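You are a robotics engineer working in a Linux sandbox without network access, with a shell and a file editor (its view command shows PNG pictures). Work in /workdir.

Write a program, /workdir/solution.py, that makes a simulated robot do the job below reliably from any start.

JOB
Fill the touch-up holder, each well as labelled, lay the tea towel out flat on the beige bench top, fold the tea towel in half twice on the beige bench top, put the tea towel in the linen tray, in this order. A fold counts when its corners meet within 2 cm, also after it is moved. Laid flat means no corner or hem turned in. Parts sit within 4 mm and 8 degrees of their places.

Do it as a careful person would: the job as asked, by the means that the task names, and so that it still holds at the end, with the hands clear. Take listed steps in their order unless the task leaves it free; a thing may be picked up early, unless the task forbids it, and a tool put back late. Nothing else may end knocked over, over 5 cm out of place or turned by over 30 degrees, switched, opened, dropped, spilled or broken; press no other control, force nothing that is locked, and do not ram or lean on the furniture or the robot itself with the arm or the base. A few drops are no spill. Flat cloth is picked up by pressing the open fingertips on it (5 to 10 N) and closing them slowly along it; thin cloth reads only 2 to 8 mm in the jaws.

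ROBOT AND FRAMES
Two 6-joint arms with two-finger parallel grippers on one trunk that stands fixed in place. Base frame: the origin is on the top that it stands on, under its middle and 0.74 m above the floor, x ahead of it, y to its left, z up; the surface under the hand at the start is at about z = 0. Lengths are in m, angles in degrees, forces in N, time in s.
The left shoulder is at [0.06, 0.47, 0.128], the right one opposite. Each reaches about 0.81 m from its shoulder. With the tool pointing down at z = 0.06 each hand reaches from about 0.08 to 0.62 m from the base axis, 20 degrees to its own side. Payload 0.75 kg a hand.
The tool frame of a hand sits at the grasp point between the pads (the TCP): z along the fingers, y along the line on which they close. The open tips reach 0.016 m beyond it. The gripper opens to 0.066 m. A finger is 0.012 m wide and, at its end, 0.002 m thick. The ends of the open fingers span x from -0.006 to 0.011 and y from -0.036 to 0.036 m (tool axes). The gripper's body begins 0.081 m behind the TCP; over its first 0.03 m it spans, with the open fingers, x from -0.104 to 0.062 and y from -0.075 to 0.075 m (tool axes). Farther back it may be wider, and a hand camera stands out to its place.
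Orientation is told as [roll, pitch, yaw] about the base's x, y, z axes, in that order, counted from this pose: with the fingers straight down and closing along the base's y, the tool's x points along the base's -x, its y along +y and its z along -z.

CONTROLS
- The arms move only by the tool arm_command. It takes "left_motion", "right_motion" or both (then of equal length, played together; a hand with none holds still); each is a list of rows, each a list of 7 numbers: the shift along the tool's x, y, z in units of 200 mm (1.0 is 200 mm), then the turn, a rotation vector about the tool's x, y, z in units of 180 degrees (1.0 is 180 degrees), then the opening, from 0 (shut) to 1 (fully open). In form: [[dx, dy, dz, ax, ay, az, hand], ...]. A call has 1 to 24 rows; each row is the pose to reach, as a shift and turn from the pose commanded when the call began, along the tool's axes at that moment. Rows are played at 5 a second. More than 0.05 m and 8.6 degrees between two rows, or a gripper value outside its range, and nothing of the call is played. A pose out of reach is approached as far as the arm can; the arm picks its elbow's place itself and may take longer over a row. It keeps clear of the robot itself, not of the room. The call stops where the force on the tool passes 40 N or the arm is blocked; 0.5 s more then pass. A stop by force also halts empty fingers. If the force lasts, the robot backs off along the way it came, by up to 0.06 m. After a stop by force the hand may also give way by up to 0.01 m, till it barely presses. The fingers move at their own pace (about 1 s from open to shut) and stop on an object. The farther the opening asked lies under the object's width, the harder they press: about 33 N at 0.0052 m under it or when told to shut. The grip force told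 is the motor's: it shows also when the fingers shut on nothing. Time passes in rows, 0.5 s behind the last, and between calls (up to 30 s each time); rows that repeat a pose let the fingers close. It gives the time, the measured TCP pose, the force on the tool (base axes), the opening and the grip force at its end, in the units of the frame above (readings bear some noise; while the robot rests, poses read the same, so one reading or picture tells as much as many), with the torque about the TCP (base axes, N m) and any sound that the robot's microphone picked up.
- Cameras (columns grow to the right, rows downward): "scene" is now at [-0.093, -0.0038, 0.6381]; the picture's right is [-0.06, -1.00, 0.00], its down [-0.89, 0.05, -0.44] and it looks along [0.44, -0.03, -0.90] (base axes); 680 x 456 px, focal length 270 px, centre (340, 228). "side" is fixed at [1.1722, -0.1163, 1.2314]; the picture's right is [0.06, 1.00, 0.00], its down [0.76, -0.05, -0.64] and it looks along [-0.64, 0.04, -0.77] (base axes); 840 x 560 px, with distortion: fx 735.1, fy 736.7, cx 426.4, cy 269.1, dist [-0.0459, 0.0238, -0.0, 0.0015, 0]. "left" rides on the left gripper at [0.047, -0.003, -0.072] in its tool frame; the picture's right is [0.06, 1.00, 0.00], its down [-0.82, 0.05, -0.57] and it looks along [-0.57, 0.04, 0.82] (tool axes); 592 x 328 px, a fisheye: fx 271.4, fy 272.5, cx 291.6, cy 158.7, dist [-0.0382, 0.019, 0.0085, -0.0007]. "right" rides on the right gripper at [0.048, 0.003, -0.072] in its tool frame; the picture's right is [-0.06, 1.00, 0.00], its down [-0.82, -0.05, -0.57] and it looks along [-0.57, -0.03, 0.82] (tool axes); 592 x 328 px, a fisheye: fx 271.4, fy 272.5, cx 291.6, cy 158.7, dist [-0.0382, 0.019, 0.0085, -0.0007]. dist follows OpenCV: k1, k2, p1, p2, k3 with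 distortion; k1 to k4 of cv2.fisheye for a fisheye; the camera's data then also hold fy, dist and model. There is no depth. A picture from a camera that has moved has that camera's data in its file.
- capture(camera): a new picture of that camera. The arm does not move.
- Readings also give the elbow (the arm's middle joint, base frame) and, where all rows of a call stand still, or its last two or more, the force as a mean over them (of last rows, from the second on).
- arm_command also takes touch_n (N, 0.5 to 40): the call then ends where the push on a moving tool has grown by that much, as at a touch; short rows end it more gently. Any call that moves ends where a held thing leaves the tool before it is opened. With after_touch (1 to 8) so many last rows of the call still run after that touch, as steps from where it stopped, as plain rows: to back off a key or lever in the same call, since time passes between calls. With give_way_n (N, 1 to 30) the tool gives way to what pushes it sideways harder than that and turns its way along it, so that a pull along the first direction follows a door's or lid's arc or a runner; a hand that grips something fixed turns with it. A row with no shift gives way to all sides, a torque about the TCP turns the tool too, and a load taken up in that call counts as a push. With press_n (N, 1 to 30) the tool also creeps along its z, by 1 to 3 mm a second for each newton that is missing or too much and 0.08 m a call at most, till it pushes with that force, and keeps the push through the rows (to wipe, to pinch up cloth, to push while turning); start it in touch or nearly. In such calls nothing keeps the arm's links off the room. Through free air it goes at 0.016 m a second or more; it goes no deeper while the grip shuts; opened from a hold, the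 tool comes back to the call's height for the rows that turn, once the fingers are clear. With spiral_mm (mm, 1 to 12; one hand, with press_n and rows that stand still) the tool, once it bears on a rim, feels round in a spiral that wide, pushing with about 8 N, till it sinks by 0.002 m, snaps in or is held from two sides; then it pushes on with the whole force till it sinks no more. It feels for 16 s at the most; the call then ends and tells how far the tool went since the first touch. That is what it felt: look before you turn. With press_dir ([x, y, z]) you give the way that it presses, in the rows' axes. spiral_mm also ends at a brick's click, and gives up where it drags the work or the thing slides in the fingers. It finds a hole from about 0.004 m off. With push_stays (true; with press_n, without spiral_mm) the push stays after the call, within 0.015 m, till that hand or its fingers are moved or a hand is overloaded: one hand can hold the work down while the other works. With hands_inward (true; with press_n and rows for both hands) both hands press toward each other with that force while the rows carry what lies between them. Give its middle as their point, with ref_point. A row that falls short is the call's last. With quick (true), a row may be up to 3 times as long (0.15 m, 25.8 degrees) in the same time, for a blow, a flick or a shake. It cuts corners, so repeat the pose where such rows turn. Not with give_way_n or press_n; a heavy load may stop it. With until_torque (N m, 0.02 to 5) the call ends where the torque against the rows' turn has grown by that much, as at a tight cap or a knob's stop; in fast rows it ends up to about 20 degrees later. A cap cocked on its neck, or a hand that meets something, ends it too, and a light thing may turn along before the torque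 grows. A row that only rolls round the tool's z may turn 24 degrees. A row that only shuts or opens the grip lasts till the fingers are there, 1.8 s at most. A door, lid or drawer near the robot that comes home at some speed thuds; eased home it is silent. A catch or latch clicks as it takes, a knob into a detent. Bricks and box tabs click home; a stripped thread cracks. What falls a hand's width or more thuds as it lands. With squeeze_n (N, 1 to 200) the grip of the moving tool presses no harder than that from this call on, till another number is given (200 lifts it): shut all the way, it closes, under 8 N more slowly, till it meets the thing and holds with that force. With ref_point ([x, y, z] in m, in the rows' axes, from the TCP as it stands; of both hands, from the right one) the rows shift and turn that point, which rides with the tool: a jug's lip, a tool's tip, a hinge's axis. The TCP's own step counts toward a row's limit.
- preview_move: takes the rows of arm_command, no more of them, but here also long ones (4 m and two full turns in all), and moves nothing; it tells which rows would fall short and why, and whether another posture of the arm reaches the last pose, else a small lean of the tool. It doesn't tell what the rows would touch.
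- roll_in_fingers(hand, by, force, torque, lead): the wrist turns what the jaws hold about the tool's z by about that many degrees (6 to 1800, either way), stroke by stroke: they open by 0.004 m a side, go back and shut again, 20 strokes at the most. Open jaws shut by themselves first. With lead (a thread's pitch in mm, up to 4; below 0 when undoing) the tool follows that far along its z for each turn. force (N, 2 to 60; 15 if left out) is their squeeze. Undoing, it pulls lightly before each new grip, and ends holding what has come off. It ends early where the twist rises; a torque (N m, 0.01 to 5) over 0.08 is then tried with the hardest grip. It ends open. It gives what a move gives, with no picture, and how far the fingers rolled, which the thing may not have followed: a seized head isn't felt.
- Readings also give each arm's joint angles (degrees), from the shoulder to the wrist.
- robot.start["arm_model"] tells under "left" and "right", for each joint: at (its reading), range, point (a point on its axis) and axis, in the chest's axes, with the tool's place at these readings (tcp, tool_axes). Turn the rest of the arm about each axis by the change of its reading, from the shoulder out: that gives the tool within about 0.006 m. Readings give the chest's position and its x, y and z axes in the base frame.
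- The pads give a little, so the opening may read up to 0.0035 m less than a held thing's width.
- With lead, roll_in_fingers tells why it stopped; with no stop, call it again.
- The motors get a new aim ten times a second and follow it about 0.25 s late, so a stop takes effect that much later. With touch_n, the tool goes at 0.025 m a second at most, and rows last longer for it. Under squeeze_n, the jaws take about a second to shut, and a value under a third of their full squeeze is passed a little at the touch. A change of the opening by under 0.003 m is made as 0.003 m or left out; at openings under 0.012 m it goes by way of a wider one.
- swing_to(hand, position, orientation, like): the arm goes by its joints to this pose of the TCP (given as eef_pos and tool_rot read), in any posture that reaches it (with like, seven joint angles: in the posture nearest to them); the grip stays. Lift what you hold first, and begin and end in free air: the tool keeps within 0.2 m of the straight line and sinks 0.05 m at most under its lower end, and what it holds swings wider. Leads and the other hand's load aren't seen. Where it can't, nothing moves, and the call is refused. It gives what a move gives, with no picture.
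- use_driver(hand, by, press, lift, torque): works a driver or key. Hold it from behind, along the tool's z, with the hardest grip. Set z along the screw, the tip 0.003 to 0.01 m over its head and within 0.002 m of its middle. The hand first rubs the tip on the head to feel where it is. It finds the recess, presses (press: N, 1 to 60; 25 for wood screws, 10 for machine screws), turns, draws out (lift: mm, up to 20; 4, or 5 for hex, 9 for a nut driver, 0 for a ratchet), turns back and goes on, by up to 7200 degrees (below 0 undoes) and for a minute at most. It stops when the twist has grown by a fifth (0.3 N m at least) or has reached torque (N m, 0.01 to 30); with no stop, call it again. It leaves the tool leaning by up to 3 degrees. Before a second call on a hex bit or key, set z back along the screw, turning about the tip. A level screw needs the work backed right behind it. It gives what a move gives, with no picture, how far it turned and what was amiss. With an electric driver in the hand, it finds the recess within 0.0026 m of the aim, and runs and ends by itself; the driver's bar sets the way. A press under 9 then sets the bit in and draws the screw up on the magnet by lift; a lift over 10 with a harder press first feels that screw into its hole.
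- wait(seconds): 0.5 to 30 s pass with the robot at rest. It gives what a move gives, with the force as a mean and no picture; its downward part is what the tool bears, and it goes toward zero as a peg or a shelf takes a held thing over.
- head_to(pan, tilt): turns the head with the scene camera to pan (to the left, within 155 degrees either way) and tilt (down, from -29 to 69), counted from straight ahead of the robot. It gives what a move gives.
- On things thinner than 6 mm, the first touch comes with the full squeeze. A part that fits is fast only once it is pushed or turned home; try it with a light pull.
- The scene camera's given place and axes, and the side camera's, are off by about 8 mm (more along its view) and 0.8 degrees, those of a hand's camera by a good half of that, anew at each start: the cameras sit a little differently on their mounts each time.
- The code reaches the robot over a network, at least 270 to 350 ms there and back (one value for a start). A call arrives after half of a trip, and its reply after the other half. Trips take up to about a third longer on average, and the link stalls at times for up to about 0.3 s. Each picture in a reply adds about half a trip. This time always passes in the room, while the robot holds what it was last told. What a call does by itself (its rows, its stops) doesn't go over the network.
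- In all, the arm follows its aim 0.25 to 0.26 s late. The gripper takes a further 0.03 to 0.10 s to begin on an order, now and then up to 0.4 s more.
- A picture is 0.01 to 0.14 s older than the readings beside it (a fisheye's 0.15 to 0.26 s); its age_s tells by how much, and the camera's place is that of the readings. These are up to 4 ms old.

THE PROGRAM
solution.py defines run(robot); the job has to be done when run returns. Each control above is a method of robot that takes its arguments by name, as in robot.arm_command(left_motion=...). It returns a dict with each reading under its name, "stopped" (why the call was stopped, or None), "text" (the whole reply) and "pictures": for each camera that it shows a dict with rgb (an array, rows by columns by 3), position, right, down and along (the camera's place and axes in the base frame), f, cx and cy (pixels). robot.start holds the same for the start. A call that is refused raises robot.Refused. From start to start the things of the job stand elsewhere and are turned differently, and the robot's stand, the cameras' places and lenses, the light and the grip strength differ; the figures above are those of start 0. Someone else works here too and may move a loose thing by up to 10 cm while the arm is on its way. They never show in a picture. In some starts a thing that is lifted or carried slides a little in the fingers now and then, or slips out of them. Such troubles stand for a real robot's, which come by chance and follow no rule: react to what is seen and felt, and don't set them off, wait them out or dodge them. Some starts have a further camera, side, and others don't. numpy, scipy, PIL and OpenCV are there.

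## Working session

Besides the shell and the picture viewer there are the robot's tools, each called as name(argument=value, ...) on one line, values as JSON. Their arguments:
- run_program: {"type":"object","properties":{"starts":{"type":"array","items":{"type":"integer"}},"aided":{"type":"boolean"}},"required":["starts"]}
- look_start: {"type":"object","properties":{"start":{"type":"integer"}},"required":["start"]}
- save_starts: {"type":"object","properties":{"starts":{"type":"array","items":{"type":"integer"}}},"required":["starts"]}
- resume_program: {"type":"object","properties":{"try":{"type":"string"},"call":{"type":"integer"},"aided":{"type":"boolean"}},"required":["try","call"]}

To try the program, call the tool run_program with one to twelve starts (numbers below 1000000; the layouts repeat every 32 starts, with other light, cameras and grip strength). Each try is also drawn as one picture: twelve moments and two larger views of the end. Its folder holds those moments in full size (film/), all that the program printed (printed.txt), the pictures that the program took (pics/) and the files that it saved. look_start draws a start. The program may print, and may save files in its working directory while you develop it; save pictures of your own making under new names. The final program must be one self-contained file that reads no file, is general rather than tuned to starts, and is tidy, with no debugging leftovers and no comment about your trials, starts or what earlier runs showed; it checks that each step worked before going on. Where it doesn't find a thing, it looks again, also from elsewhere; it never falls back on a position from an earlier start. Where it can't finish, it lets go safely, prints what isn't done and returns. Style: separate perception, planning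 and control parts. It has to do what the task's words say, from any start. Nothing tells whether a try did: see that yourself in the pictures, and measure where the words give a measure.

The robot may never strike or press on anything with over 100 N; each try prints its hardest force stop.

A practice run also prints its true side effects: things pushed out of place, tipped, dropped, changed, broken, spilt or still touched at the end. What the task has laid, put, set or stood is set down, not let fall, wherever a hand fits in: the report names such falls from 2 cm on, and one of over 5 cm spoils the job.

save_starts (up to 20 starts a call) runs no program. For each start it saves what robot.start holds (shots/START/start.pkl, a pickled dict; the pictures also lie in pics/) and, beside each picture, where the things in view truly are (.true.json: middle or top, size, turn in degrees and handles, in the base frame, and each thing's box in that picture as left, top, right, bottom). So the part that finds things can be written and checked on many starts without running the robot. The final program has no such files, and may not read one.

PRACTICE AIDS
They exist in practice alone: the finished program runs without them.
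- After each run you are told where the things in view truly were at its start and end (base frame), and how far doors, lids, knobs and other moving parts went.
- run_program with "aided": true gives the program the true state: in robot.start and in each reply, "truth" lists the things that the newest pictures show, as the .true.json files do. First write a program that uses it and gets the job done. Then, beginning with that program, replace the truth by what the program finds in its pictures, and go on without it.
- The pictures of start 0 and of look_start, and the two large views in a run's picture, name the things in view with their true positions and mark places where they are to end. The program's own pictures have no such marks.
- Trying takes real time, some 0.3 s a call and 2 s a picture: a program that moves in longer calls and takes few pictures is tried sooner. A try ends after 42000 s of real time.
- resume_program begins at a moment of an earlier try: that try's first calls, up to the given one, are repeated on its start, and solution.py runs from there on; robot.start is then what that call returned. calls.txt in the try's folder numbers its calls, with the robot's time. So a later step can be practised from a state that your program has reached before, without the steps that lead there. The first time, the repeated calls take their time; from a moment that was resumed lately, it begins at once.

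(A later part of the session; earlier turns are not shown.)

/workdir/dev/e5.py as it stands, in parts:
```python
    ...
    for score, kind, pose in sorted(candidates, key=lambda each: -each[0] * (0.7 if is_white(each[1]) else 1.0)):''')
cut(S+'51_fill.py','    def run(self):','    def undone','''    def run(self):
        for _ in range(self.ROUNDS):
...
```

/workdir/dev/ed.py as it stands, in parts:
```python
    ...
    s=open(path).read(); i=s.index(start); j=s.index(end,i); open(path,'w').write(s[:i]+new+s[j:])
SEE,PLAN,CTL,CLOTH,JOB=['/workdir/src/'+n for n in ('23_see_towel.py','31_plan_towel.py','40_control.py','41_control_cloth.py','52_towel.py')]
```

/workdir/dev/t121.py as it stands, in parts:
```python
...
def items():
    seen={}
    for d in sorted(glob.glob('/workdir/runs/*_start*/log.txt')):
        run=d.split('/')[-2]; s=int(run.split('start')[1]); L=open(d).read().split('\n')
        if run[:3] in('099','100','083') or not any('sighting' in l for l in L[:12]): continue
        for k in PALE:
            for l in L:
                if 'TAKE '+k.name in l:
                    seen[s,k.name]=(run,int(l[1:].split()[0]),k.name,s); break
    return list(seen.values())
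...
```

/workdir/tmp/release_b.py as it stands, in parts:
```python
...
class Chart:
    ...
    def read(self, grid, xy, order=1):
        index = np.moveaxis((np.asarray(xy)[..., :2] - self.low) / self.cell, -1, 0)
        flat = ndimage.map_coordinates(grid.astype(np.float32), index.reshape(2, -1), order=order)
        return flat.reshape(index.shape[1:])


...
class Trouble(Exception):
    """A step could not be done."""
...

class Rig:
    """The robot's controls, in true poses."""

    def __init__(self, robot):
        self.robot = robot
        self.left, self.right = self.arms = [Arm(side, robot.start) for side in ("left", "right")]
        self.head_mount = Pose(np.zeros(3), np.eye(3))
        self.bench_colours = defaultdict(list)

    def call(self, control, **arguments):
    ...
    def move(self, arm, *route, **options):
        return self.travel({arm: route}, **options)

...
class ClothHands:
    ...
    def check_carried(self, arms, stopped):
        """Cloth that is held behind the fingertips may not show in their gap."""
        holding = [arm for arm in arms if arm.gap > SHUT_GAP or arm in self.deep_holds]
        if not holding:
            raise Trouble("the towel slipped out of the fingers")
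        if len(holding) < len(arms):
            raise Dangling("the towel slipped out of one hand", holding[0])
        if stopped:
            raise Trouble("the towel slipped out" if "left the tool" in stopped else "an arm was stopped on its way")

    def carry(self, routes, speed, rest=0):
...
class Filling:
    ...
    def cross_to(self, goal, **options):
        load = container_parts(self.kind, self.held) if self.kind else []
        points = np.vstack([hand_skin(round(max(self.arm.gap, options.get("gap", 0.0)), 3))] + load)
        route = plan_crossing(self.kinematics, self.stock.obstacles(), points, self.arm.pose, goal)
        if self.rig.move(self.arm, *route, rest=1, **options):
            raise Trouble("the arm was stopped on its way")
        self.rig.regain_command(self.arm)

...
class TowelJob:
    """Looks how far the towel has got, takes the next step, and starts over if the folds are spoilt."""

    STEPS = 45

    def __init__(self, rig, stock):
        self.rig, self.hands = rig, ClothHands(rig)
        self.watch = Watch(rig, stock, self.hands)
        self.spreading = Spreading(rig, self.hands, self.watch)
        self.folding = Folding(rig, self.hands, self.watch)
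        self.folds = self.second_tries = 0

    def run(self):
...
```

View /workdir/tmp/a.png

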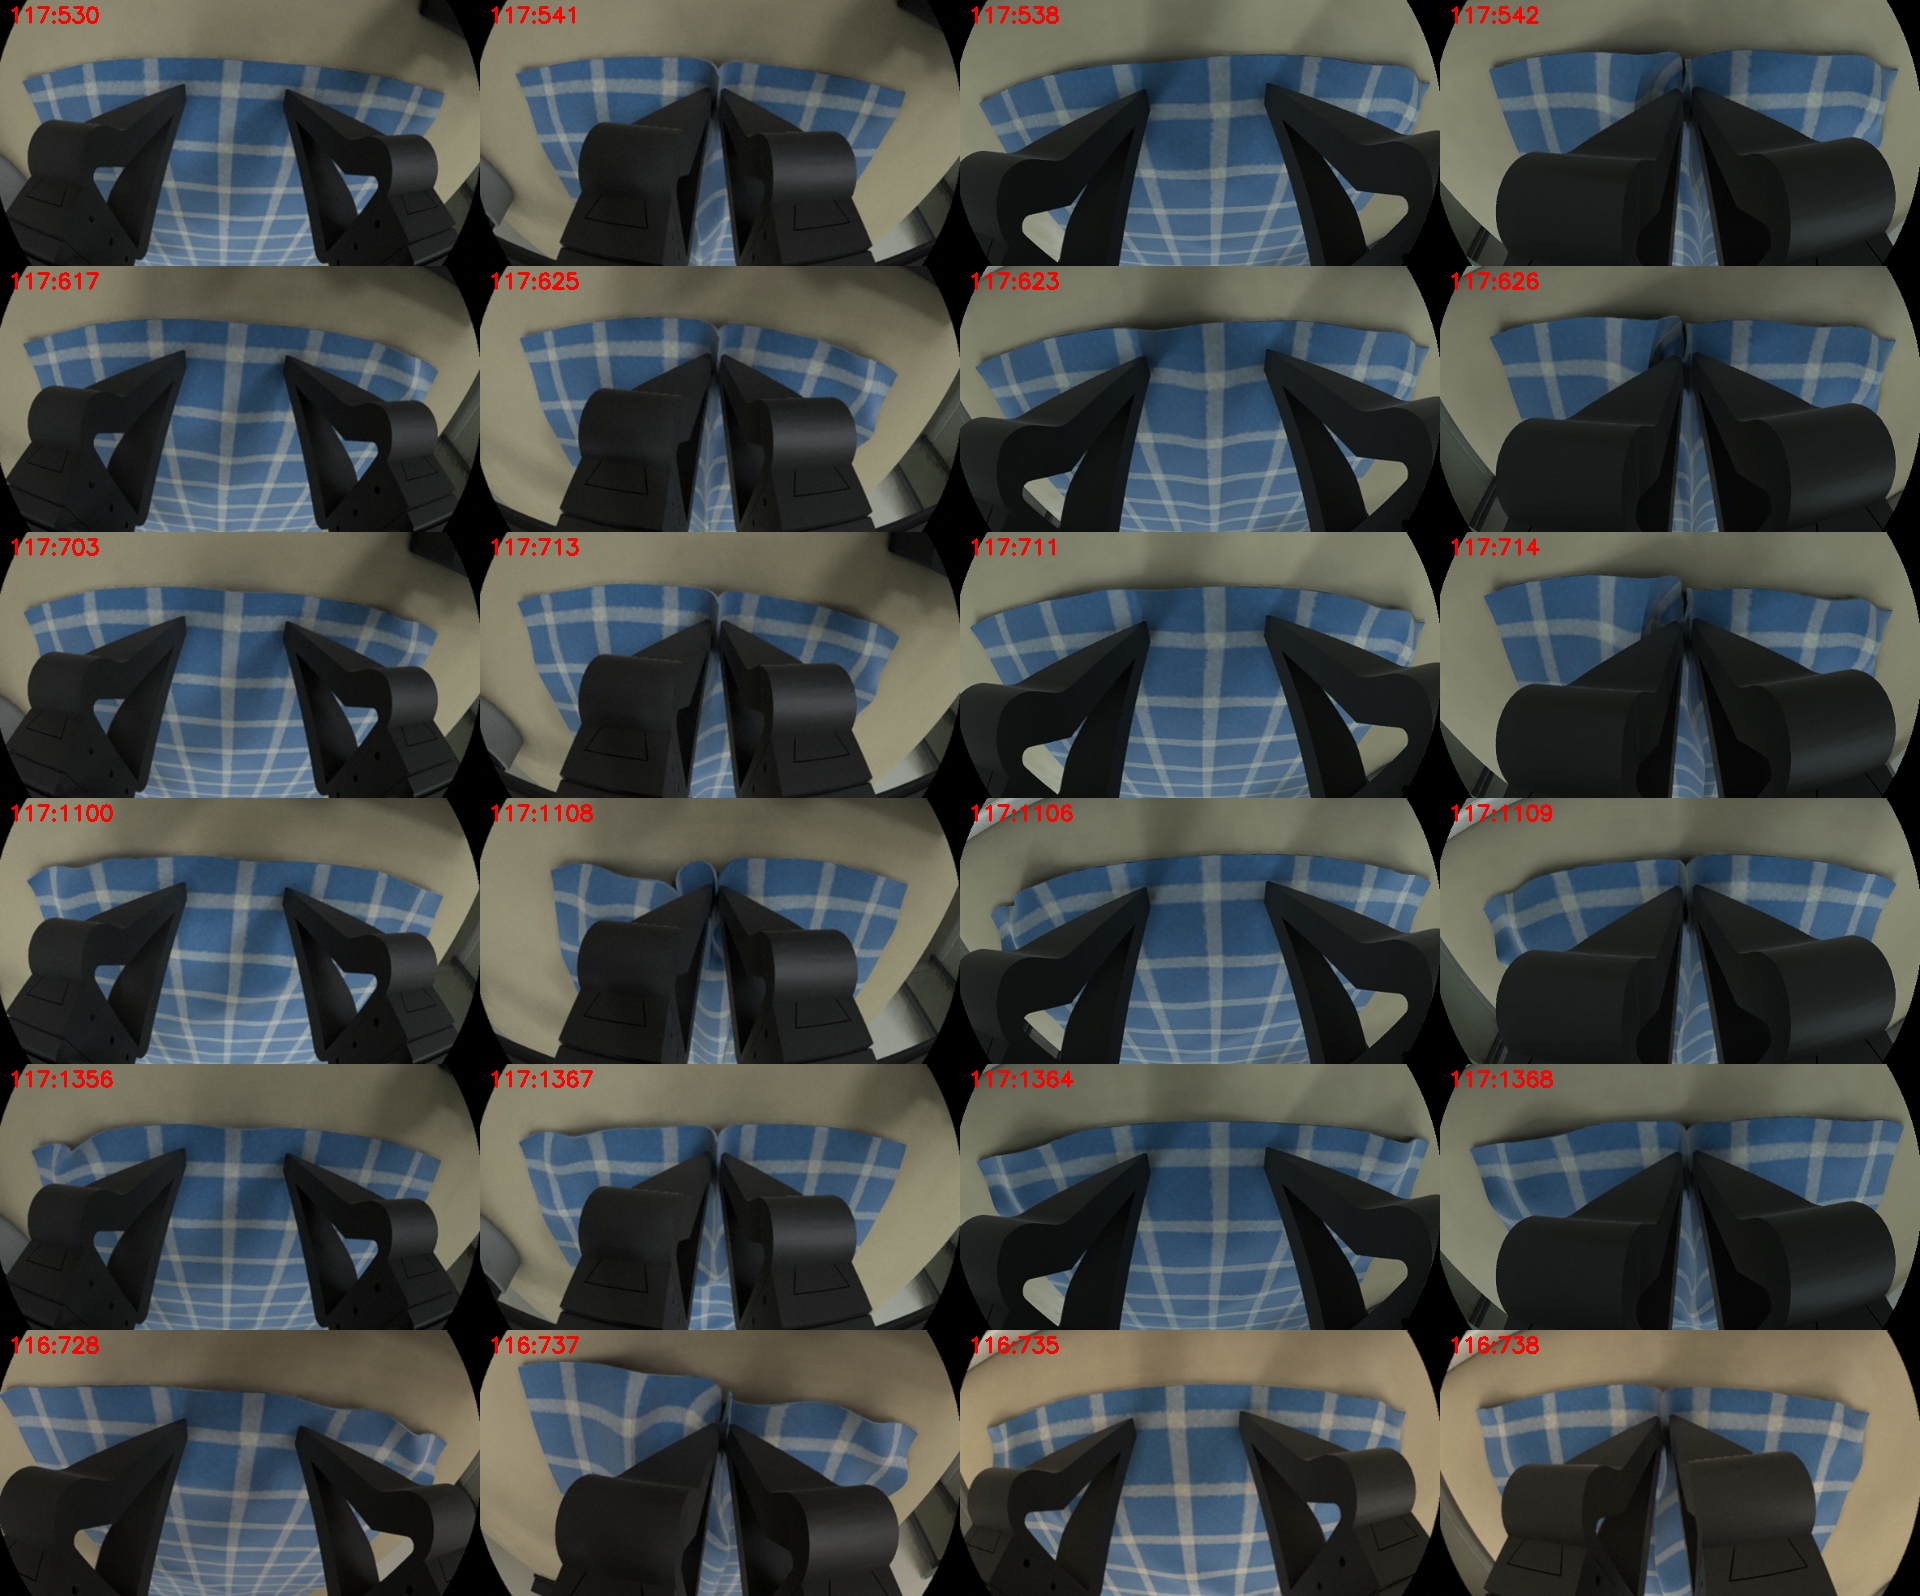

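```bash
cd /workdir && for s in 112 116 121; do ls runs/106_start$s/pics/*scene.png | xargs -n1 basename | sed 's/.png//' | sort -n | head -6 | tr '\n' ' '; echo; done; sed -n 190,300p src/52_towel.py
```

```text
000_scene 006_scene 051_scene 053_scene 113_scene 275_scene 
000_scene 006_scene 051_scene 053_scene 113_scene 274_scene 
000_scene 006_scene 051_scene 053_scene 172_scene 310_scene 

    def advance(self, cloth, hems):
        """Lays the towel out anew by the best of these hems while that still helps, or else opens it up.

        A pleat stays in the hem that was held, so the other hem is preferred.
        """
        repeat = 0.015 if cloth.area > 0.11 else 0.1
        hems = sorted(filter(self.can_take, hems), key=lambda hem: hem.fault + repeat * (hem.far == self.took_far))
        log('  hems', [(round(h.fault, 3), 1 if h.far else -1, off(h.left.p), off(h.right.p)) for h in hems])  # dev
        if hems and self.lays < (9 if cloth.area > 0.115 else 6 if cloth.area > 0.095 else 3):
            self.lays += 1
            self.lay_out(hems[0])
        else:
            arm, tip = self.first_tip(cloth)
            self.take(arm, tip, exactly=False)
            self.open_up(arm)

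    def mend(self, cloth, hems, tips):
        """Goes on with a towel that is nearly flat, given its near and then its far corners.

        Only the bench's edge opens a near corner that stays tucked in while it hangs, so the towel is then turned.
        """
        tucked = {index for index, tip in enumerate(tips[:2]) if tip.angle > TUCKED_CORNER}
        stuck, self.tucked = self.took_far and tucked & self.tucked, tucked
        exact = [hem_between(left, right, cloth.points.mean(axis=0), -1.0) for left, right in (tips[:2], tips[:1:-1])
                 if max(left.angle, right.angle) < np.pi]
        if stuck: log('TROUBLE tucked')  # dev
        self.advance(cloth, [] if stuck else hems + exact)

    def lay_out(self, hem):
        """Takes a long hem by its corners, lifts it till the towel hangs free, and lays that down the same side up."""
        print(f"Laying the towel out by its {'far' if hem.far else 'near'} hem.")
        hands, self.took_far = self.hands, hem.far
        for arm, tip in zip(self.rig.arms, (hem.left, hem.right)):
            self.take(arm, tip, exactly=True)
        hands.carry_pair(plan_hem_lift(hands.room, hands.both(), hem.far), speed=0.15, rest=2)
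        hands.pull_taut(0.005, 0.42, ease=0.005)
        side_shot(self.rig, 'hem')  # dev
        if hem.far:
            self.lay_down(plan_lay_away(hands.room, hands.both()))
        else:
            self.draw_onto_bench(np.array([0.2, hands.room.lane]))
        log('RELEASE', 42)  # dev
        away = FORWARD if hem.far else -FORWARD
        hands.spill_corners({arm: plan_release(hands.room, Hand(arm.kinematics, arm.pose), unit(away + side * LEFTWARD))
                             for arm, side in zip(self.rig.arms, (1, -1))})

    def draw_onto_bench(self, end):
        hands = self.hands
        hands.carry_pair(plan_overhang(hands.room, hands.both()), speed=0.15, rest=3)
        self.lay_down(plan_draw(hands.room, hands.both(), end))

    def lay_down(self, routes):
        self.hands.lay(dict(zip(self.rig.arms, routes)))
        side_shot(self.rig, 'laid')  # dev

    # Taking hold

    def pinch_pose(self, arm, tip, pinch, exactly):
        """Exactly: closing along the corner's middle line, which leaves it flat; else across the tip."""
        across, slack = (tip.inward, 30) if exactly else (left_of(tip.inward), 90)
        spot = at(tip.p + pinch.inset * tip.inward, 0.0)
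        return plan_pinch(arm.kinematics, self.hands.room, spot, across, pinch.gap, slack,
                          self.hands.hand(self.rig.other(arm)))

    def can_take(self, hem):
        return all(self.pinch_pose(arm, tip, self.CORNER_PINCHES[0], True)
                   for arm, tip in zip(self.rig.arms, (hem.left, hem.right)))

    def take(self, arm, tip, exactly):
        """Pinches the towel at a tip, deeper and harder at each try."""
        hands = self.hands
        for pinch in self.CORNER_PINCHES if exactly else self.EAR_PINCHES:
            pose = self.pinch_pose(arm, tip, pinch, exactly)
            if pose and plan_look(arm.kinematics, hands.room, at(tip.p, 0.0), yaw_of(pose.R), TIP_DISTANCE):
                tip = self.watch.tip_closely(arm, tip, yaw_of(pose.R))
                pose = self.pinch_pose(arm, tip, pinch, exactly)
            if pose is None:
                raise Trouble("the towel's corner is out of reach")
            hands.go_to(arm, moved(pose, HOVER * UP), pinch.gap)
            hands.touch(arm, pose)
            if exactly:
                hands.level(arm, pinch.press)
            hands.gather([arm], pinch.press)
            hands.rise([arm], 0.03)
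            log('  TAKE', arm.side, pinch, 'gap', arm.gap, 'lean %.0f' % np.degrees(np.arccos(-pose.R[2, 2])))  # dev
            if arm.gap > EMPTY_GAP:
                return
        raise Trouble("the towel's corner could not be pinched")

    # Opening up

    def open_up(self, arm):
        """Passes the towel that a hand holds to and fro by its lowest corner, and lays it down by a diagonal."""
        print("Opening the towel up.")
        hands = self.hands
        self.lays, self.took_far, self.tucked = 0, False, set()
        hands.park(self.rig.other(arm))
        for diagonal in (0.43, 0.385, 0.375, 0.36, 0.34):
            span = self.take_lowest(arm)
            hands.carry_pair(plan_spread(hands.room, hands.both(), span - 0.015), speed=0.2, rest=2)
            side_shot(self.rig, 'spread')  # dev
            if span > diagonal or self.rig.other(arm).gap < SHUT_GAP:
                self.draw_onto_bench(np.array([0.19, hands.room.lane + 0.02]))
                return hands.let_go(self.rig.arms)
            self.drop_end(arm)
            arm = self.rig.other(arm)
        raise Trouble("no two opposite corners of the towel were found")

    def first_tip(self, cloth):
        """A hand and a tip that sticks out toward the robot; of a heap, another one each time.
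```

```bash
cd /workdir && python3 - <<'EOF'
import cv2,numpy as np,glob
L='112:053 112:113 116:053 116:113 121:053 121:172 119:053 119:125 119:989 119:1098 119:1228 119:1323'.split()
ims=[]
for a in L:
    s,n=a.split(':'); im=cv2.imread(glob.glob(f'runs/106_start{s}/pics/{n}_scene.png')[0])[100:350,130:480]
    im=cv2.resize(im,None,fx=1.4,fy=1.4,interpolation=cv2.INTER_CUBIC); cv2.putText(im,a,(8,22),0,0.7,(0,0,255),2); ims.append(im)
cv2.imwrite('tmp/a.png',np.vstack([np.hstack(ims[i:i+4]) for i in range(0,len(ims),4)]))
EOF
```

```text
(no output)
```

View /workdir/tmp/a.png

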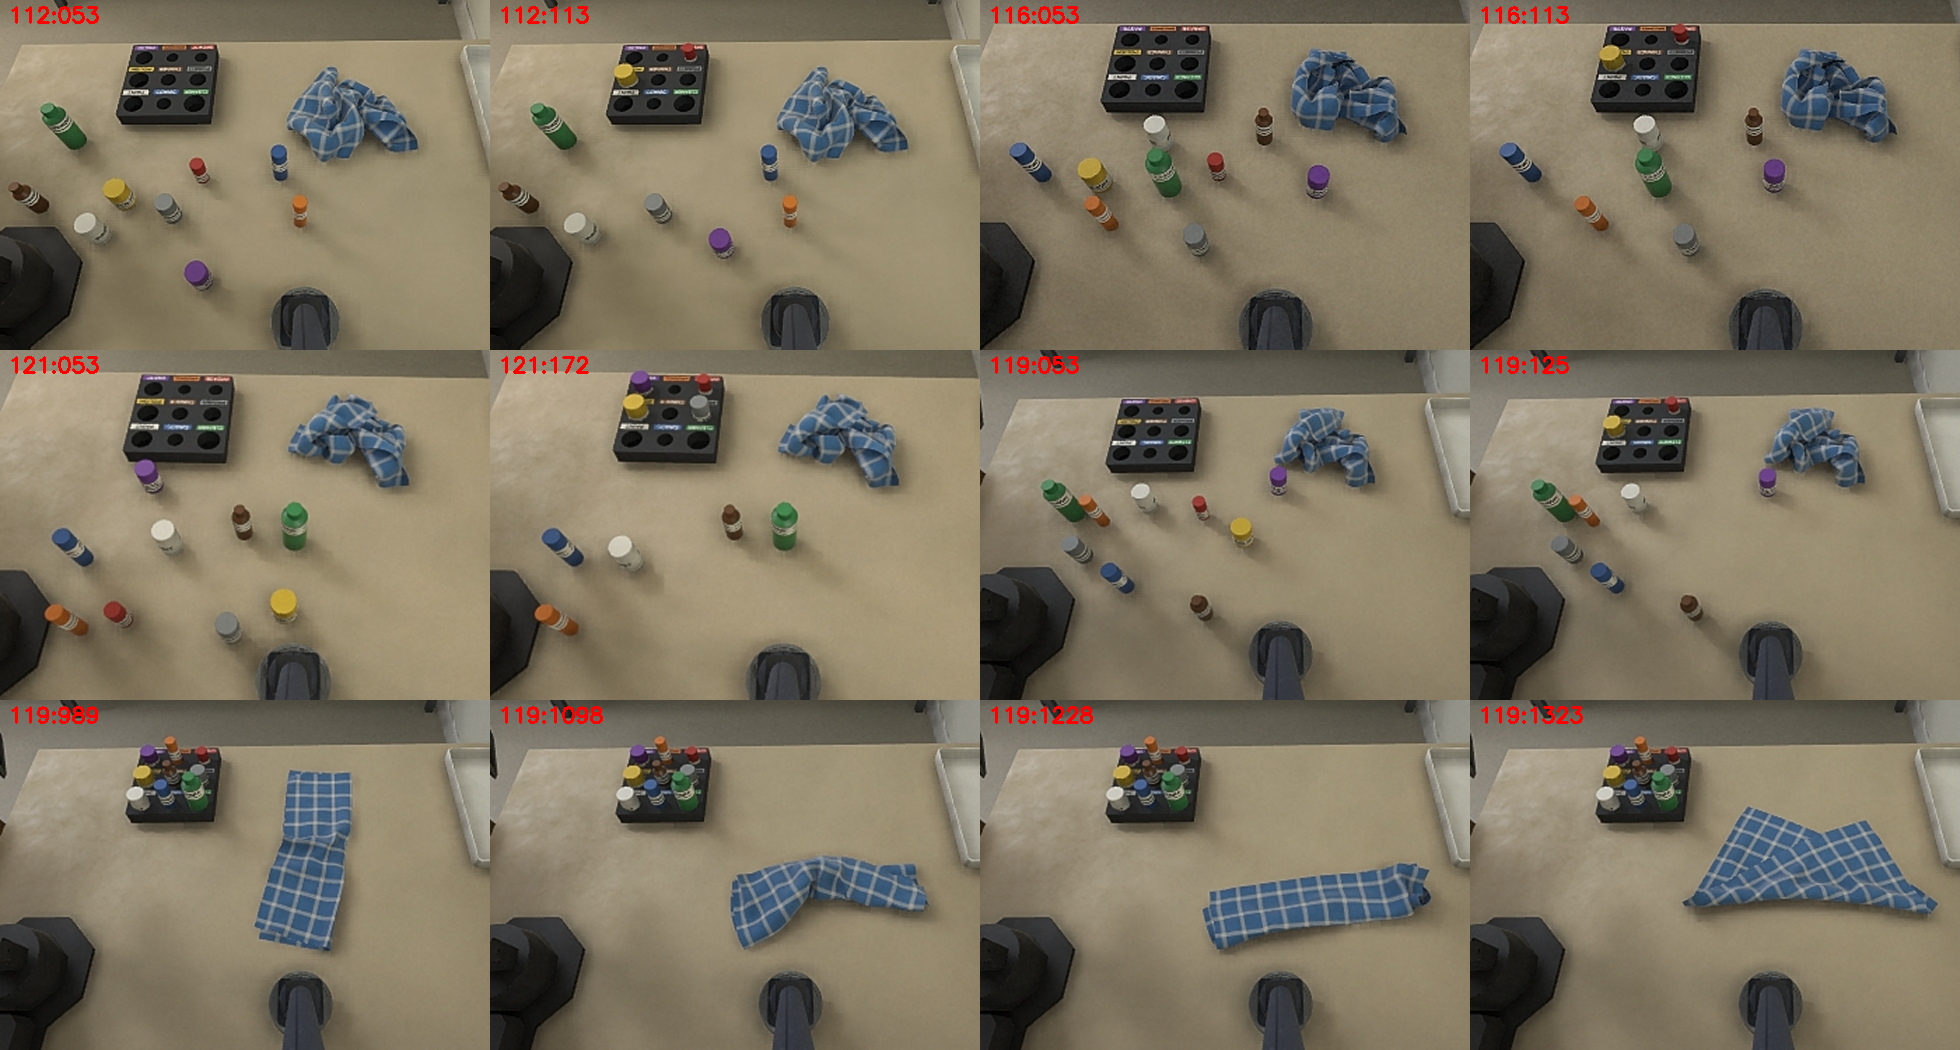

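```bash
cd /workdir && ls -lt exp | head -30; for f in $(ls -t exp | head -3); do echo "--- $f"; cat exp/$f; done; sed -n 264,335p src/31_plan_towel.py
```

```text
total 352
-rw-r--r-- 1 agent agent   158 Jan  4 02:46 cap.py
-rw-r--r-- 1 agent agent   457 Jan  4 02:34 x9.py
-rw-r--r-- 1 agent agent  1217 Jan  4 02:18 drop.py
-rw-r--r-- 1 agent agent   716 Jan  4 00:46 x8.py
-rw-r--r-- 1 agent agent   132 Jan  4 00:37 var.py
-rw-r--r-- 1 agent agent   340 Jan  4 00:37 x7.py
-rw-r--r-- 1 agent agent  3924 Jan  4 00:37 x7lib.py
-rw-r--r-- 1 agent agent   469 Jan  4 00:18 x6.py
-rw-r--r-- 1 agent agent   340 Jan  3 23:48 x5.py
-rw-r--r-- 1 agent agent  2894 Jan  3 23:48 x5lib.py
-rw-r--r-- 1 agent agent  2647 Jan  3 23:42 x4.py
-rw-r--r-- 1 agent agent   224 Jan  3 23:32 x3r.py
-rw-r--r-- 1 agent agent  3047 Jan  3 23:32 x3.py
-rw-r--r-- 1 agent agent  1953 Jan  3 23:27 x2.py
-rw-r--r-- 1 agent agent  2906 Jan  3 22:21 x1.py
-rw-r--r-- 1 agent agent  1836 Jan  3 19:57 strokelib.py
-rw-r--r-- 1 agent agent   465 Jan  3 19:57 s1.py
-rw-r--r-- 1 agent agent  2752 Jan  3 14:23 catch1.py
-rw-r--r-- 1 agent agent  1064 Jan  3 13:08 fr.py
-rw-r--r-- 1 agent agent   695 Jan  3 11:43 f2.py
-rw-r--r-- 1 agent agent  1059 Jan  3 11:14 h1.py
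-rw-r--r-- 1 agent agent  2194 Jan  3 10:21 g1.py
-rw-r--r-- 1 agent agent  1126 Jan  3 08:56 pv.py
-rw-r--r-- 1 agent agent   505 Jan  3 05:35 resume.py
-rw-r--r-- 1 agent agent   189 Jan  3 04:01 r2.py
-rw-r--r-- 1 agent agent  1796 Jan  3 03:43 f3.py
-rw-r--r-- 1 agent agent  1848 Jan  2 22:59 e38.py
-rw-r--r-- 1 agent agent   984 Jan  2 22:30 e37.py
-rw-r--r-- 1 agent agent  2256 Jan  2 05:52 e36.py
--- cap.py
DEV.update(cap=1500)
_run=run
def run(robot):
    try: _run(robot)
    except Exception:
        import traceback; log('CRASH',traceback.format_exc()); raise
--- x9.py
exec(open('/workdir/exp/r1.py').read())
import glob,traceback
def run(robot):
    try:
        rig,job=resume(robot,glob.glob('/workdir/runs/089_start57/*cal.pkl')[0],1)
        for k in range(6):
            job.hands.clear_away() if k else None
            try:
                if job.step(job.watch.survey()) or job.folds==0: break
            except Trouble as t: log('TROUBLE',t); job.let_go()
    except Exception: log('CRASH',traceback.format_exc())
--- drop.py
import traceback
_carry=Filling.carry_to_well
def carry_to_well(self):
    rng=DEV.setdefault('rng',np.random.default_rng(int(DEV['t']*1000))); done=DEV.setdefault('dropped',set())
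    plan=DEV.setdefault('which',[KINDS[i] for i in rng.permutation(9)[:2]])
    if self.kind in plan and self.kind not in done:
        done.add(self.kind); stock=self.stock
        s=plan_setting(self.kinematics, stock.obstacles(), self.kind, self.held, stock.seat(self.kind).p)
        pts=np.vstack([hand_skin(round(self.arm.gap,3))]+container_parts(self.kind,self.held))
        route=plan_crossing(self.kinematics, stock.obstacles(), pts, self.arm.pose, raised(s.pose,s.pose.p[2]+0.07))
        n=int(rng.integers(1,len(route)-3))
        self.rig.move(self.arm,*route[:n]); self.rig.move(self.arm,*route[n:n+2],gap=self.arm.gap+0.012,speed=0.05,rest=3); self.rig.grip([self.arm],0.0); self.rig.capture('scene')
        log('DROPPED',self.kind.name,self.arm.pose.p)
        raise Trouble('dropped')
    return _carry(self)
Filling.carry_to_well=carry_to_well
def stop(self): raise Trouble('fill only')
TowelJob.run=stop
_run=run
def run(robot):
    try: _run(robot)
    except Exception: log('CRASH',traceback.format_exc()); raise
            log('  release lean', lean, stroke)  # dev
            return Release(leant, shifts)
    log('  release upright')  # dev
    return Release(start, [0.01 * UP] * 2)


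Fold = namedtuple("Fold", "hang inset gap gathered press lead off_line drift tolerance least_gaps tilts")
FIRST_FOLD = Fold(hang=0.127, inset=0.016, gap=0.050, gathered=0.0, press=7, lead=0.0, off_line=(0.0045, 0.0045),
                  drift=(0.0, 0.0), tolerance=0.0025, least_gaps=(0.001, 0.001), tilts=(45,))
SECOND_FOLD = Fold(hang=0.197, inset=0.013, gap=0.054, gathered=0.022, press=9, lead=0.012, off_line=(0.005, 0.003),
                   drift=(0.0022, 0.0), tolerance=0.003, least_gaps=(0.0029, 0.001), tilts=(22, 16, 10))
FoldPlan = namedtuple("FoldPlan", "ends pinches base lift overhang lay")


def edge_frame(xy, z, way, tilt=0.0):
    """The frame of a held edge that travels along a way, with the hands leaning ahead of it."""
    return Pose(at(xy, z), about_z(heading(way)) @ about_y(tilt))


def fold_frames(room, fold, end, far_tilt, last_tilt):
    """Frames for a fold's edge: where the cloth hangs free, out beyond the bench's far edge, down, and back."""
    beyond, high = room.far_edge + OVERHANG - 0.01, fold.hang + 0.045
    course = [(0.46, high, 22), (beyond, high, far_tilt), (beyond, 0.08, far_tilt - 14), (beyond - 0.11, 0.072, 22)]
    course += [(0.35, 0.07, 15)] * (fold is FIRST_FOLD)
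    course += [(end[0] + before, z, last_tilt) for before, z in ((0.06, 0.055), (0.015, 0.024), (0.0, 0.014))]
    return [edge_frame((x, end[1]), z, (-1.0, 0.0), np.radians(tilt)) for x, z, tilt in course]


def fold_ends(room, fold):
    """Places where a fold's edge may be laid down: in the lane if it is long, or else between the two arms."""
    if fold is FIRST_FOLD:
        nearest = 0.21 + 0.5 * max(-0.07 - room.lane, 0.0)
        return box((nearest, nearest + 0.025), (room.lane, room.lane + 0.015))
    return box((room.far_edge - fold.hang - 0.04,), min(-0.015, room.holder_edge - 0.17) + np.array([0, 0.012, -0.015]))


def plan_fold(arms, room, fold, ends):
    """How both hands pinch a fold's line near its ends (left, right), lift it and lay it down; None if they cannot."""
    line, middle = unit(ends[0] - ends[1]), ends.mean(axis=0)
    base = edge_frame(middle, 0.001, left_of(line))
    spots = at(ends + fold.inset * np.array([-line, line]), 0.001)
    options = [list(pinch_poses(kinematics, room, spot, left_of(line), fold.gap))
               for kinematics, spot in zip(arms, spots)]
    for end, last_tilt, far_tilt in itertools.product(fold_ends(room, fold), fold.tilts, (54, 60, 48, 66, 42)):
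        hanging, *lay = fold_frames(room, fold, end, far_tilt, last_tilt)
        free = Pose(np.array([middle[0], (middle[1] + end[1]) / 2, fold.hang + 0.075]), blend(base, hanging, 0.3).R)
        lift = [raised(base, 0.03), free, hanging]
        frames = [base] + in_steps([base] + lift + lay, 0.08)
        routes = []
        for kinematics, poses in zip(arms, options):
            own = ((cost, [compose(frame, relative(base, pose)) for frame in frames]) for cost, pose in poses)
            routes.append([(cost, route) for cost, route in own if room.for_route(kinematics, route) > LEAST_ROOM])
        for (_, left), (_, right) in sorted(itertools.product(*routes), key=lambda pair: pair[0][0] + pair[1][0]):
            if all(apart(Hand(arms[0], a), Hand(arms[1], b)) > 0.02 for a, b in zip(left, right)):
                log('   fold plan', far_tilt, last_tilt, end, [np.degrees([np.arccos(min(-g.R[2, 2], 1)), yaw_of(g.R)]).round() for g in (left[0], right[0])], 'room', [round(room.for_route(k, r[3:-3]), 3) for k, r in zip(arms, (left, right))], [round(room.for_route(k, r), 3) for k, r in zip(arms, (left, right))], 'margin', [round(min(map(k.margin, r)), 2) for k, r in zip(arms, (left, right))])  # dev
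                return FoldPlan(ends, (left[0], right[0]), base, in_steps(lift), in_steps([hanging, lay[0]]),
                                in_steps(lay, 0.06))
    return None


def place_for_second_fold(room):
    """Where the once-folded towel lies best: along x, and far enough from the holder for the left hand to lean."""
    return flat_pose((0.31, min(-0.02, room.holder_edge - 0.21)), np.pi)


def plan_slide(kinematics, now, goal, contact, stretch=0.0):
    """Poses for shut fingers that rest on a point of a flat piece and take it along from one pose to another."""
    frames = [now] + in_steps([now, goal], 0.05)
    points = [placed(frame, at(contact * scale, 0.003))
              for scale, frame in zip(np.linspace(1, 1 + stretch, len(frames)), frames)]
    turned = np.linspace(0, turn_between(now.R, goal.R)[2], len(frames))
    first, last = kinematics.azimuth(points[0]), kinematics.azimuth(points[-1])
```

```bash
cd /workdir && ls runs | sed 's/_start.*//' | sort -n | uniq -c | tail -25 | tr '\n' ';'; echo; for d in $(ls -d runs/0[89][0-9]_* runs/10[0-9]_* 2>/dev/null); do [ -f $d/log.txt ] && grep -H "SHUT" $d/log.txt | sed 's/runs\///; s/\/log.txt//' ; done | awk '{print}' | tail -120 | cut -c1-130
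```

```text
      1 081;     12 082;      1 083;     12 084;     12 085;      1 086;      1 087;     12 088;     12 089;      1 090;      1 091;      1 092;      1 093;      1 094;      1 095;      1 096;      1 097;     12 098;     10 099;      1 100;     12 101;     12 102;      1 104;      1 105;     12 106;
080_start3:[78 801]   SHUT [0.0048, 0.0044]
081_start3:[114 837]   SHUT [0.0048, 0.0027]
082_start34:[474 818]   SHUT [0.0026, 0.0026]
082_start34:[576 985]   SHUT [0.0026, 0.0029]
082_start34:[627 1081]   SHUT [0.0036, 0.0034]
082_start37:[439 783]   SHUT [0.0026, 0.0026]
082_start37:[547 970]   SHUT [0.0024, 0.003]
082_start37:[605 1077]   SHUT [0.0022, 0.0064]
082_start37:[689 1219]   SHUT [0.0026, 0.003]
082_start37:[738 1318]   SHUT [0.0024, 0.0034]
082_start37:[789 1416]   SHUT [0.0051, 0.0035]
082_start38:[514 882]   SHUT [0.0027, 0.0023]
082_start38:[580 1002]   SHUT [0.0057, 0.0034]
082_start40:[537 971]   SHUT [0.0031, 0.0029]
082_start40:[638 1146]   SHUT [0.0051, 0.0055]
082_start43:[614 1093]   SHUT [0.0064, 0.0025]
082_start43:[710 1256]   SHUT [0.0066, 0.003]
082_start52:[471 785]   SHUT [0.0025, 0.0027]
082_start52:[574 961]   SHUT [0.0087, 0.0038]
082_start54:[548 959]   SHUT [0.0025, 0.0025]
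082_start54:[626 1093]   SHUT [0.0019, 0.0028]
082_start54:[668 1180]   SHUT [0.0025, 0.0028]
082_start54:[743 1303]   SHUT [0.0025, 0.0037]
082_start54:[802 1410]   SHUT [0.0028, 0.0028]
084_start39:[468 849]   SHUT [0.0024, 0.0024]
084_start39:[551 1000]   SHUT [0.0024, 0.0032]
084_start39:[601 1095]   SHUT [0.0064, 0.004]
088_start33:[520 947]   SHUT [0.003, 0.003]
088_start33:[622 1123]   SHUT [0.0025, 0.0037]
088_start33:[665 1218]   SHUT [0.005, 0.0047]
088_start36:[458 812]   SHUT [0.0025, 0.0025]
088_start36:[545 966]   SHUT [0.0047, 0.0034]
088_start37:[392 703]   SHUT [0.0026, 0.0026]
088_start37:[498 883]   SHUT [0.0034, 0.0043]
088_start38:[560 988]   SHUT [0.0027, 0.0027]
088_start38:[641 1128]   SHUT [0.0049, 0.0034]
088_start39:[595 1056]   SHUT [0.0032, 0.0024]
088_start39:[701 1235]   SHUT [0.0048, 0.0036]
088_start41:[561 1006]   SHUT [0.0026, 0.0026]
088_start41:[658 1168]   SHUT [0.0024, 0.0036]
088_start41:[736 1301]   SHUT [0.0028, 0.0028]
089_start35:[461 833]   SHUT [0.0025, 0.0024]
089_start35:[536 978]   SHUT [0.0042, 0.0067]
089_start42:[445 829]   SHUT [0.0026, 0.0034]
089_start42:[529 983]   SHUT [0.0066, 0.0043]
089_start44:[526 946]   SHUT [0.0026, 0.0026]
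089_start44:[614 1097]   SHUT [0.0038, 0.0032]
089_start45:[406 724]   SHUT [0.0027, 0.0024]
089_start45:[490 883]   SHUT [0.0024, 0.0027]
089_start45:[574 1035]   SHUT [0.0024, 0.0036]
089_start47:[631 1138]   SHUT [0.003, 0.003]
089_start47:[705 1284]   SHUT [0.0027, 0.0034]
089_start49:[448 813]   SHUT [0.0024, 0.0025]
089_start49:[546 981]   SHUT [0.0029, 0.0027]
089_start51:[508 948]   SHUT [0.0031, 0.0031]
089_start51:[609 1122]   SHUT [0.0037, 0.0034]
089_start57:[441 808]   SHUT [0.0029, 0.0027]
089_start57:[524 964]   SHUT [0.0024, 0.0027]
089_start60:[458 800]   SHUT [0.0025, 0.0027]
089_start60:[594 1064]   SHUT [0.0024, 0.0024]
089_start60:[671 1206]   SHUT [0.0027, 0.0032]
091_start57:[40 966]   SHUT [0.0021, 0.0029]
092_start57:[61 997]   SHUT [0.0, 0.0026]
094_start57:[62 1010]   SHUT [0.0022, 0.0019]
096_start57:[47 980]   SHUT [0.0034, 0.0029] dist [177. 200. 183. 179.]
098_start61:[416 754]   SHUT [0.0026, 0.0024] dist [435. 432. 128. 116.]
098_start62:[532 933]   SHUT [0.0023, 0.0023] dist [433. 428. 123. 129.]
098_start64:[465 795]   SHUT [0.0024, 0.0024] dist [435. 431. 124. 128.]
098_start66:[489 897]   SHUT [0.0024, 0.0024] dist [438. 431. 122. 129.]
098_start68:[638 1186]   SHUT [0.0031, 0.0025] dist [429. 433. 130. 120.]
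098_start69:[474 852]   SHUT [0.0027, 0.0027] dist [429. 428. 124. 123.]
098_start70:[530 945]   SHUT [0.0025, 0.0025] dist [429. 437. 128. 117.]
098_start71:[459 811]   SHUT [0.0026, 0.0026] dist [428. 431. 125. 123.]
100_start57:[42 977]   SHUT [0.0026, 0.0029] dist [193. 196. 192. 189.]
100_start57:[105 1095]   SHUT [0.005, 0.0029] dist [183. 189. 191. 187.]
101_start83:[743 1316]   SHUT [0.0025, 0.003] dist [430. 426. 129. 116.]
101_start83:[847 1479]   SHUT [0.0046, 0.0029] dist [191. 195. 197. 189.]
101_start85:[482 843]   SHUT [0.0025, 0.0025] dist [440. 430. 117. 128.]
101_start85:[571 998]   SHUT [0.0042, 0.0029] dist [200. 201. 187. 185.]
101_start86:[476 876]   SHUT [0.0027, 0.0027] dist [427. 427. 129. 113.]
101_start86:[565 1043]   SHUT [0.0051, 0.0031] dist [194. 194. 196. 190.]
101_start87:[472 830]   SHUT [0.0026, 0.0029] dist [441. 430. 118. 125.]
101_start87:[567 993]   SHUT [0.0022, 0.0016] dist [196. 188. 203. 202.]
101_start87:[648 1126]   SHUT [0.0022, 0.0026] dist [198. 188. 202. 198.]
101_start89:[656 1229]   SHUT [0.003, 0.003] dist [439. 434. 125. 123.]
101_start89:[750 1389]   SHUT [0.0037, 0.003] dist [194. 195. 195. 195.]
101_start91:[495 886]   SHUT [0.0024, 0.0024] dist [432. 418. 116. 130.]
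101_start91:[588 1053]   SHUT [0.0024, 0.0036] dist [194. 185. 206. 211.]
101_start91:[655 1175]   SHUT [0.0022, 0.0027] dist [194. 186. 205. 206.]
101_start91:[727 1300]   SHUT [0.0036, 0.0032] dist [186. 167. 190. 195.]
101_start92:[605 1077]   SHUT [0.0025, 0.0025] dist [429. 432. 129. 118.]
101_start92:[699 1234]   SHUT [0.0034, 0.002] dist [185. 191. 197. 193.]
```

```bash
cd /workdir && cat dev/ed.py && python3 - <<'EOF'
import re
def sub(f,a,b):
    t=open('src/'+f).read(); assert t.count(a)==1,(f,a,t.count(a)); open('src/'+f,'w').write(t.replace(a,b))
sub('52_towel.py','    STEPS = 45\n','    STEPS = 70\n')
sub('40_control.py','''class Rig:
''','''def stop_trouble(stopped, load):
    """The trouble that it means when a move with a load was stopped early."""
    return Trouble(f"the {load} slipped out" if "left the tool" in stopped else "an arm was stopped on its way")


class Rig:
''')
sub('41_control_cloth.py','''            raise Trouble("the towel slipped out" if "left the tool" in stopped else "an arm was stopped on its way")
''','''            raise stop_trouble(stopped, "towel")
''')
sub('51_fill.py','''        if self.rig.move(self.arm, *route, rest=1, **options):
            raise Trouble("the arm was stopped on its way")
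''','''        stopped = self.rig.move(self.arm, *route, rest=1, **options)
        if stopped:
            raise stop_trouble(stopped, "container")
''')
EOF
grep -h "stopped:" runs/*/log.txt | sed 's/^\[[^]]*\] *//; s/[0-9.]\+/N/g' | sort | uniq -c | sort -rn | head -20
python3 build.py release && python3 dev/unused.py; awk 'length>120' solution.py | wc -l; diff tmp/release_b.py solution.py; grep -n -i -E "start [0-9]|trial|earlier run|debug|TODO|open\(|pickle|truth" solution.py
```

```text
def sub(path, old, new, count=1):
    s=open(path).read(); assert old in s, (path, old[:60]); open(path,'w').write(s.replace(old,new,count))
def cut(path, start, end, new):
    s=open(path).read(); i=s.index(start); j=s.index(end,i); open(path,'w').write(s[:i]+new+s[j:])
SEE,PLAN,CTL,CLOTH,JOB=['/workdir/src/'+n for n in ('23_see_towel.py','31_plan_towel.py','40_control.py','41_control_cloth.py','52_towel.py')]
   1788 stopped: stopped in row N (left hand): the force on the tool changed by as much as was asked; the commanded pose now lies on the row's line, as far along as the tool got
   1056 stopped: stopped in row N (right hand): the force on the tool changed by as much as was asked; the commanded pose now lies on the row's line, as far along as the tool got
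     67 stopped: stopped in row N (right hand): the held thing left the tool; the commanded pose is now the measured one
     62 stopped: stopped in row N (left hand): the held thing left the tool; the commanded pose is now the measured one
     14 stopped: stopped in row N (left hand): it sank and bears again, or is held from two sides; the commanded pose is now the measured one
      4 stopped: stopped in row N (left hand): the arm was blocked; the commanded pose is now the measured one
      1 stopped: stopped in row N (right hand): the force on the tool passed its limit at N N (the readings are from after the stop); the commanded pose is now the measured one
      1 stopped: stopped in row N (right hand): the force on the tool passed its limit at N N (the readings are from after the stop) (hand on the other arm); the commanded pose is now the measured one
      1 stopped: stopped in row N (right hand): the arm was blocked (hand on the robot's body); the commanded pose is now the measured one
      1 stopped: stopped in row N (left hand): the force on the tool passed its limit at N N (the readings are from after the stop) (hand on the other arm); the commanded pose is now the measured one
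built release 3235 lines
once []
[]
blank runs 0
0
1869a1870,1874
> def stop_trouble(stopped, load):
>     """The trouble that it means when a move with a load was stopped early."""
>     return Trouble(f"the {load} slipped out" if "left the tool" in stopped else "an arm was stopped on its way")
> 
> 
2139c2144
<             raise Trouble("the towel slipped out" if "left the tool" in stopped else "an arm was stopped on its way")
---
>             raise stop_trouble(stopped, "towel")
2514,2515c2519,2521
<         if self.rig.move(self.arm, *route, rest=1, **options):
<             raise Trouble("the arm was stopped on its way")
---
>         stopped = self.rig.move(self.arm, *route, rest=1, **options)
>         if stopped:
>             raise stop_trouble(stopped, "container")
3114c3120
<     STEPS = 45
---
>     STEPS = 70
```

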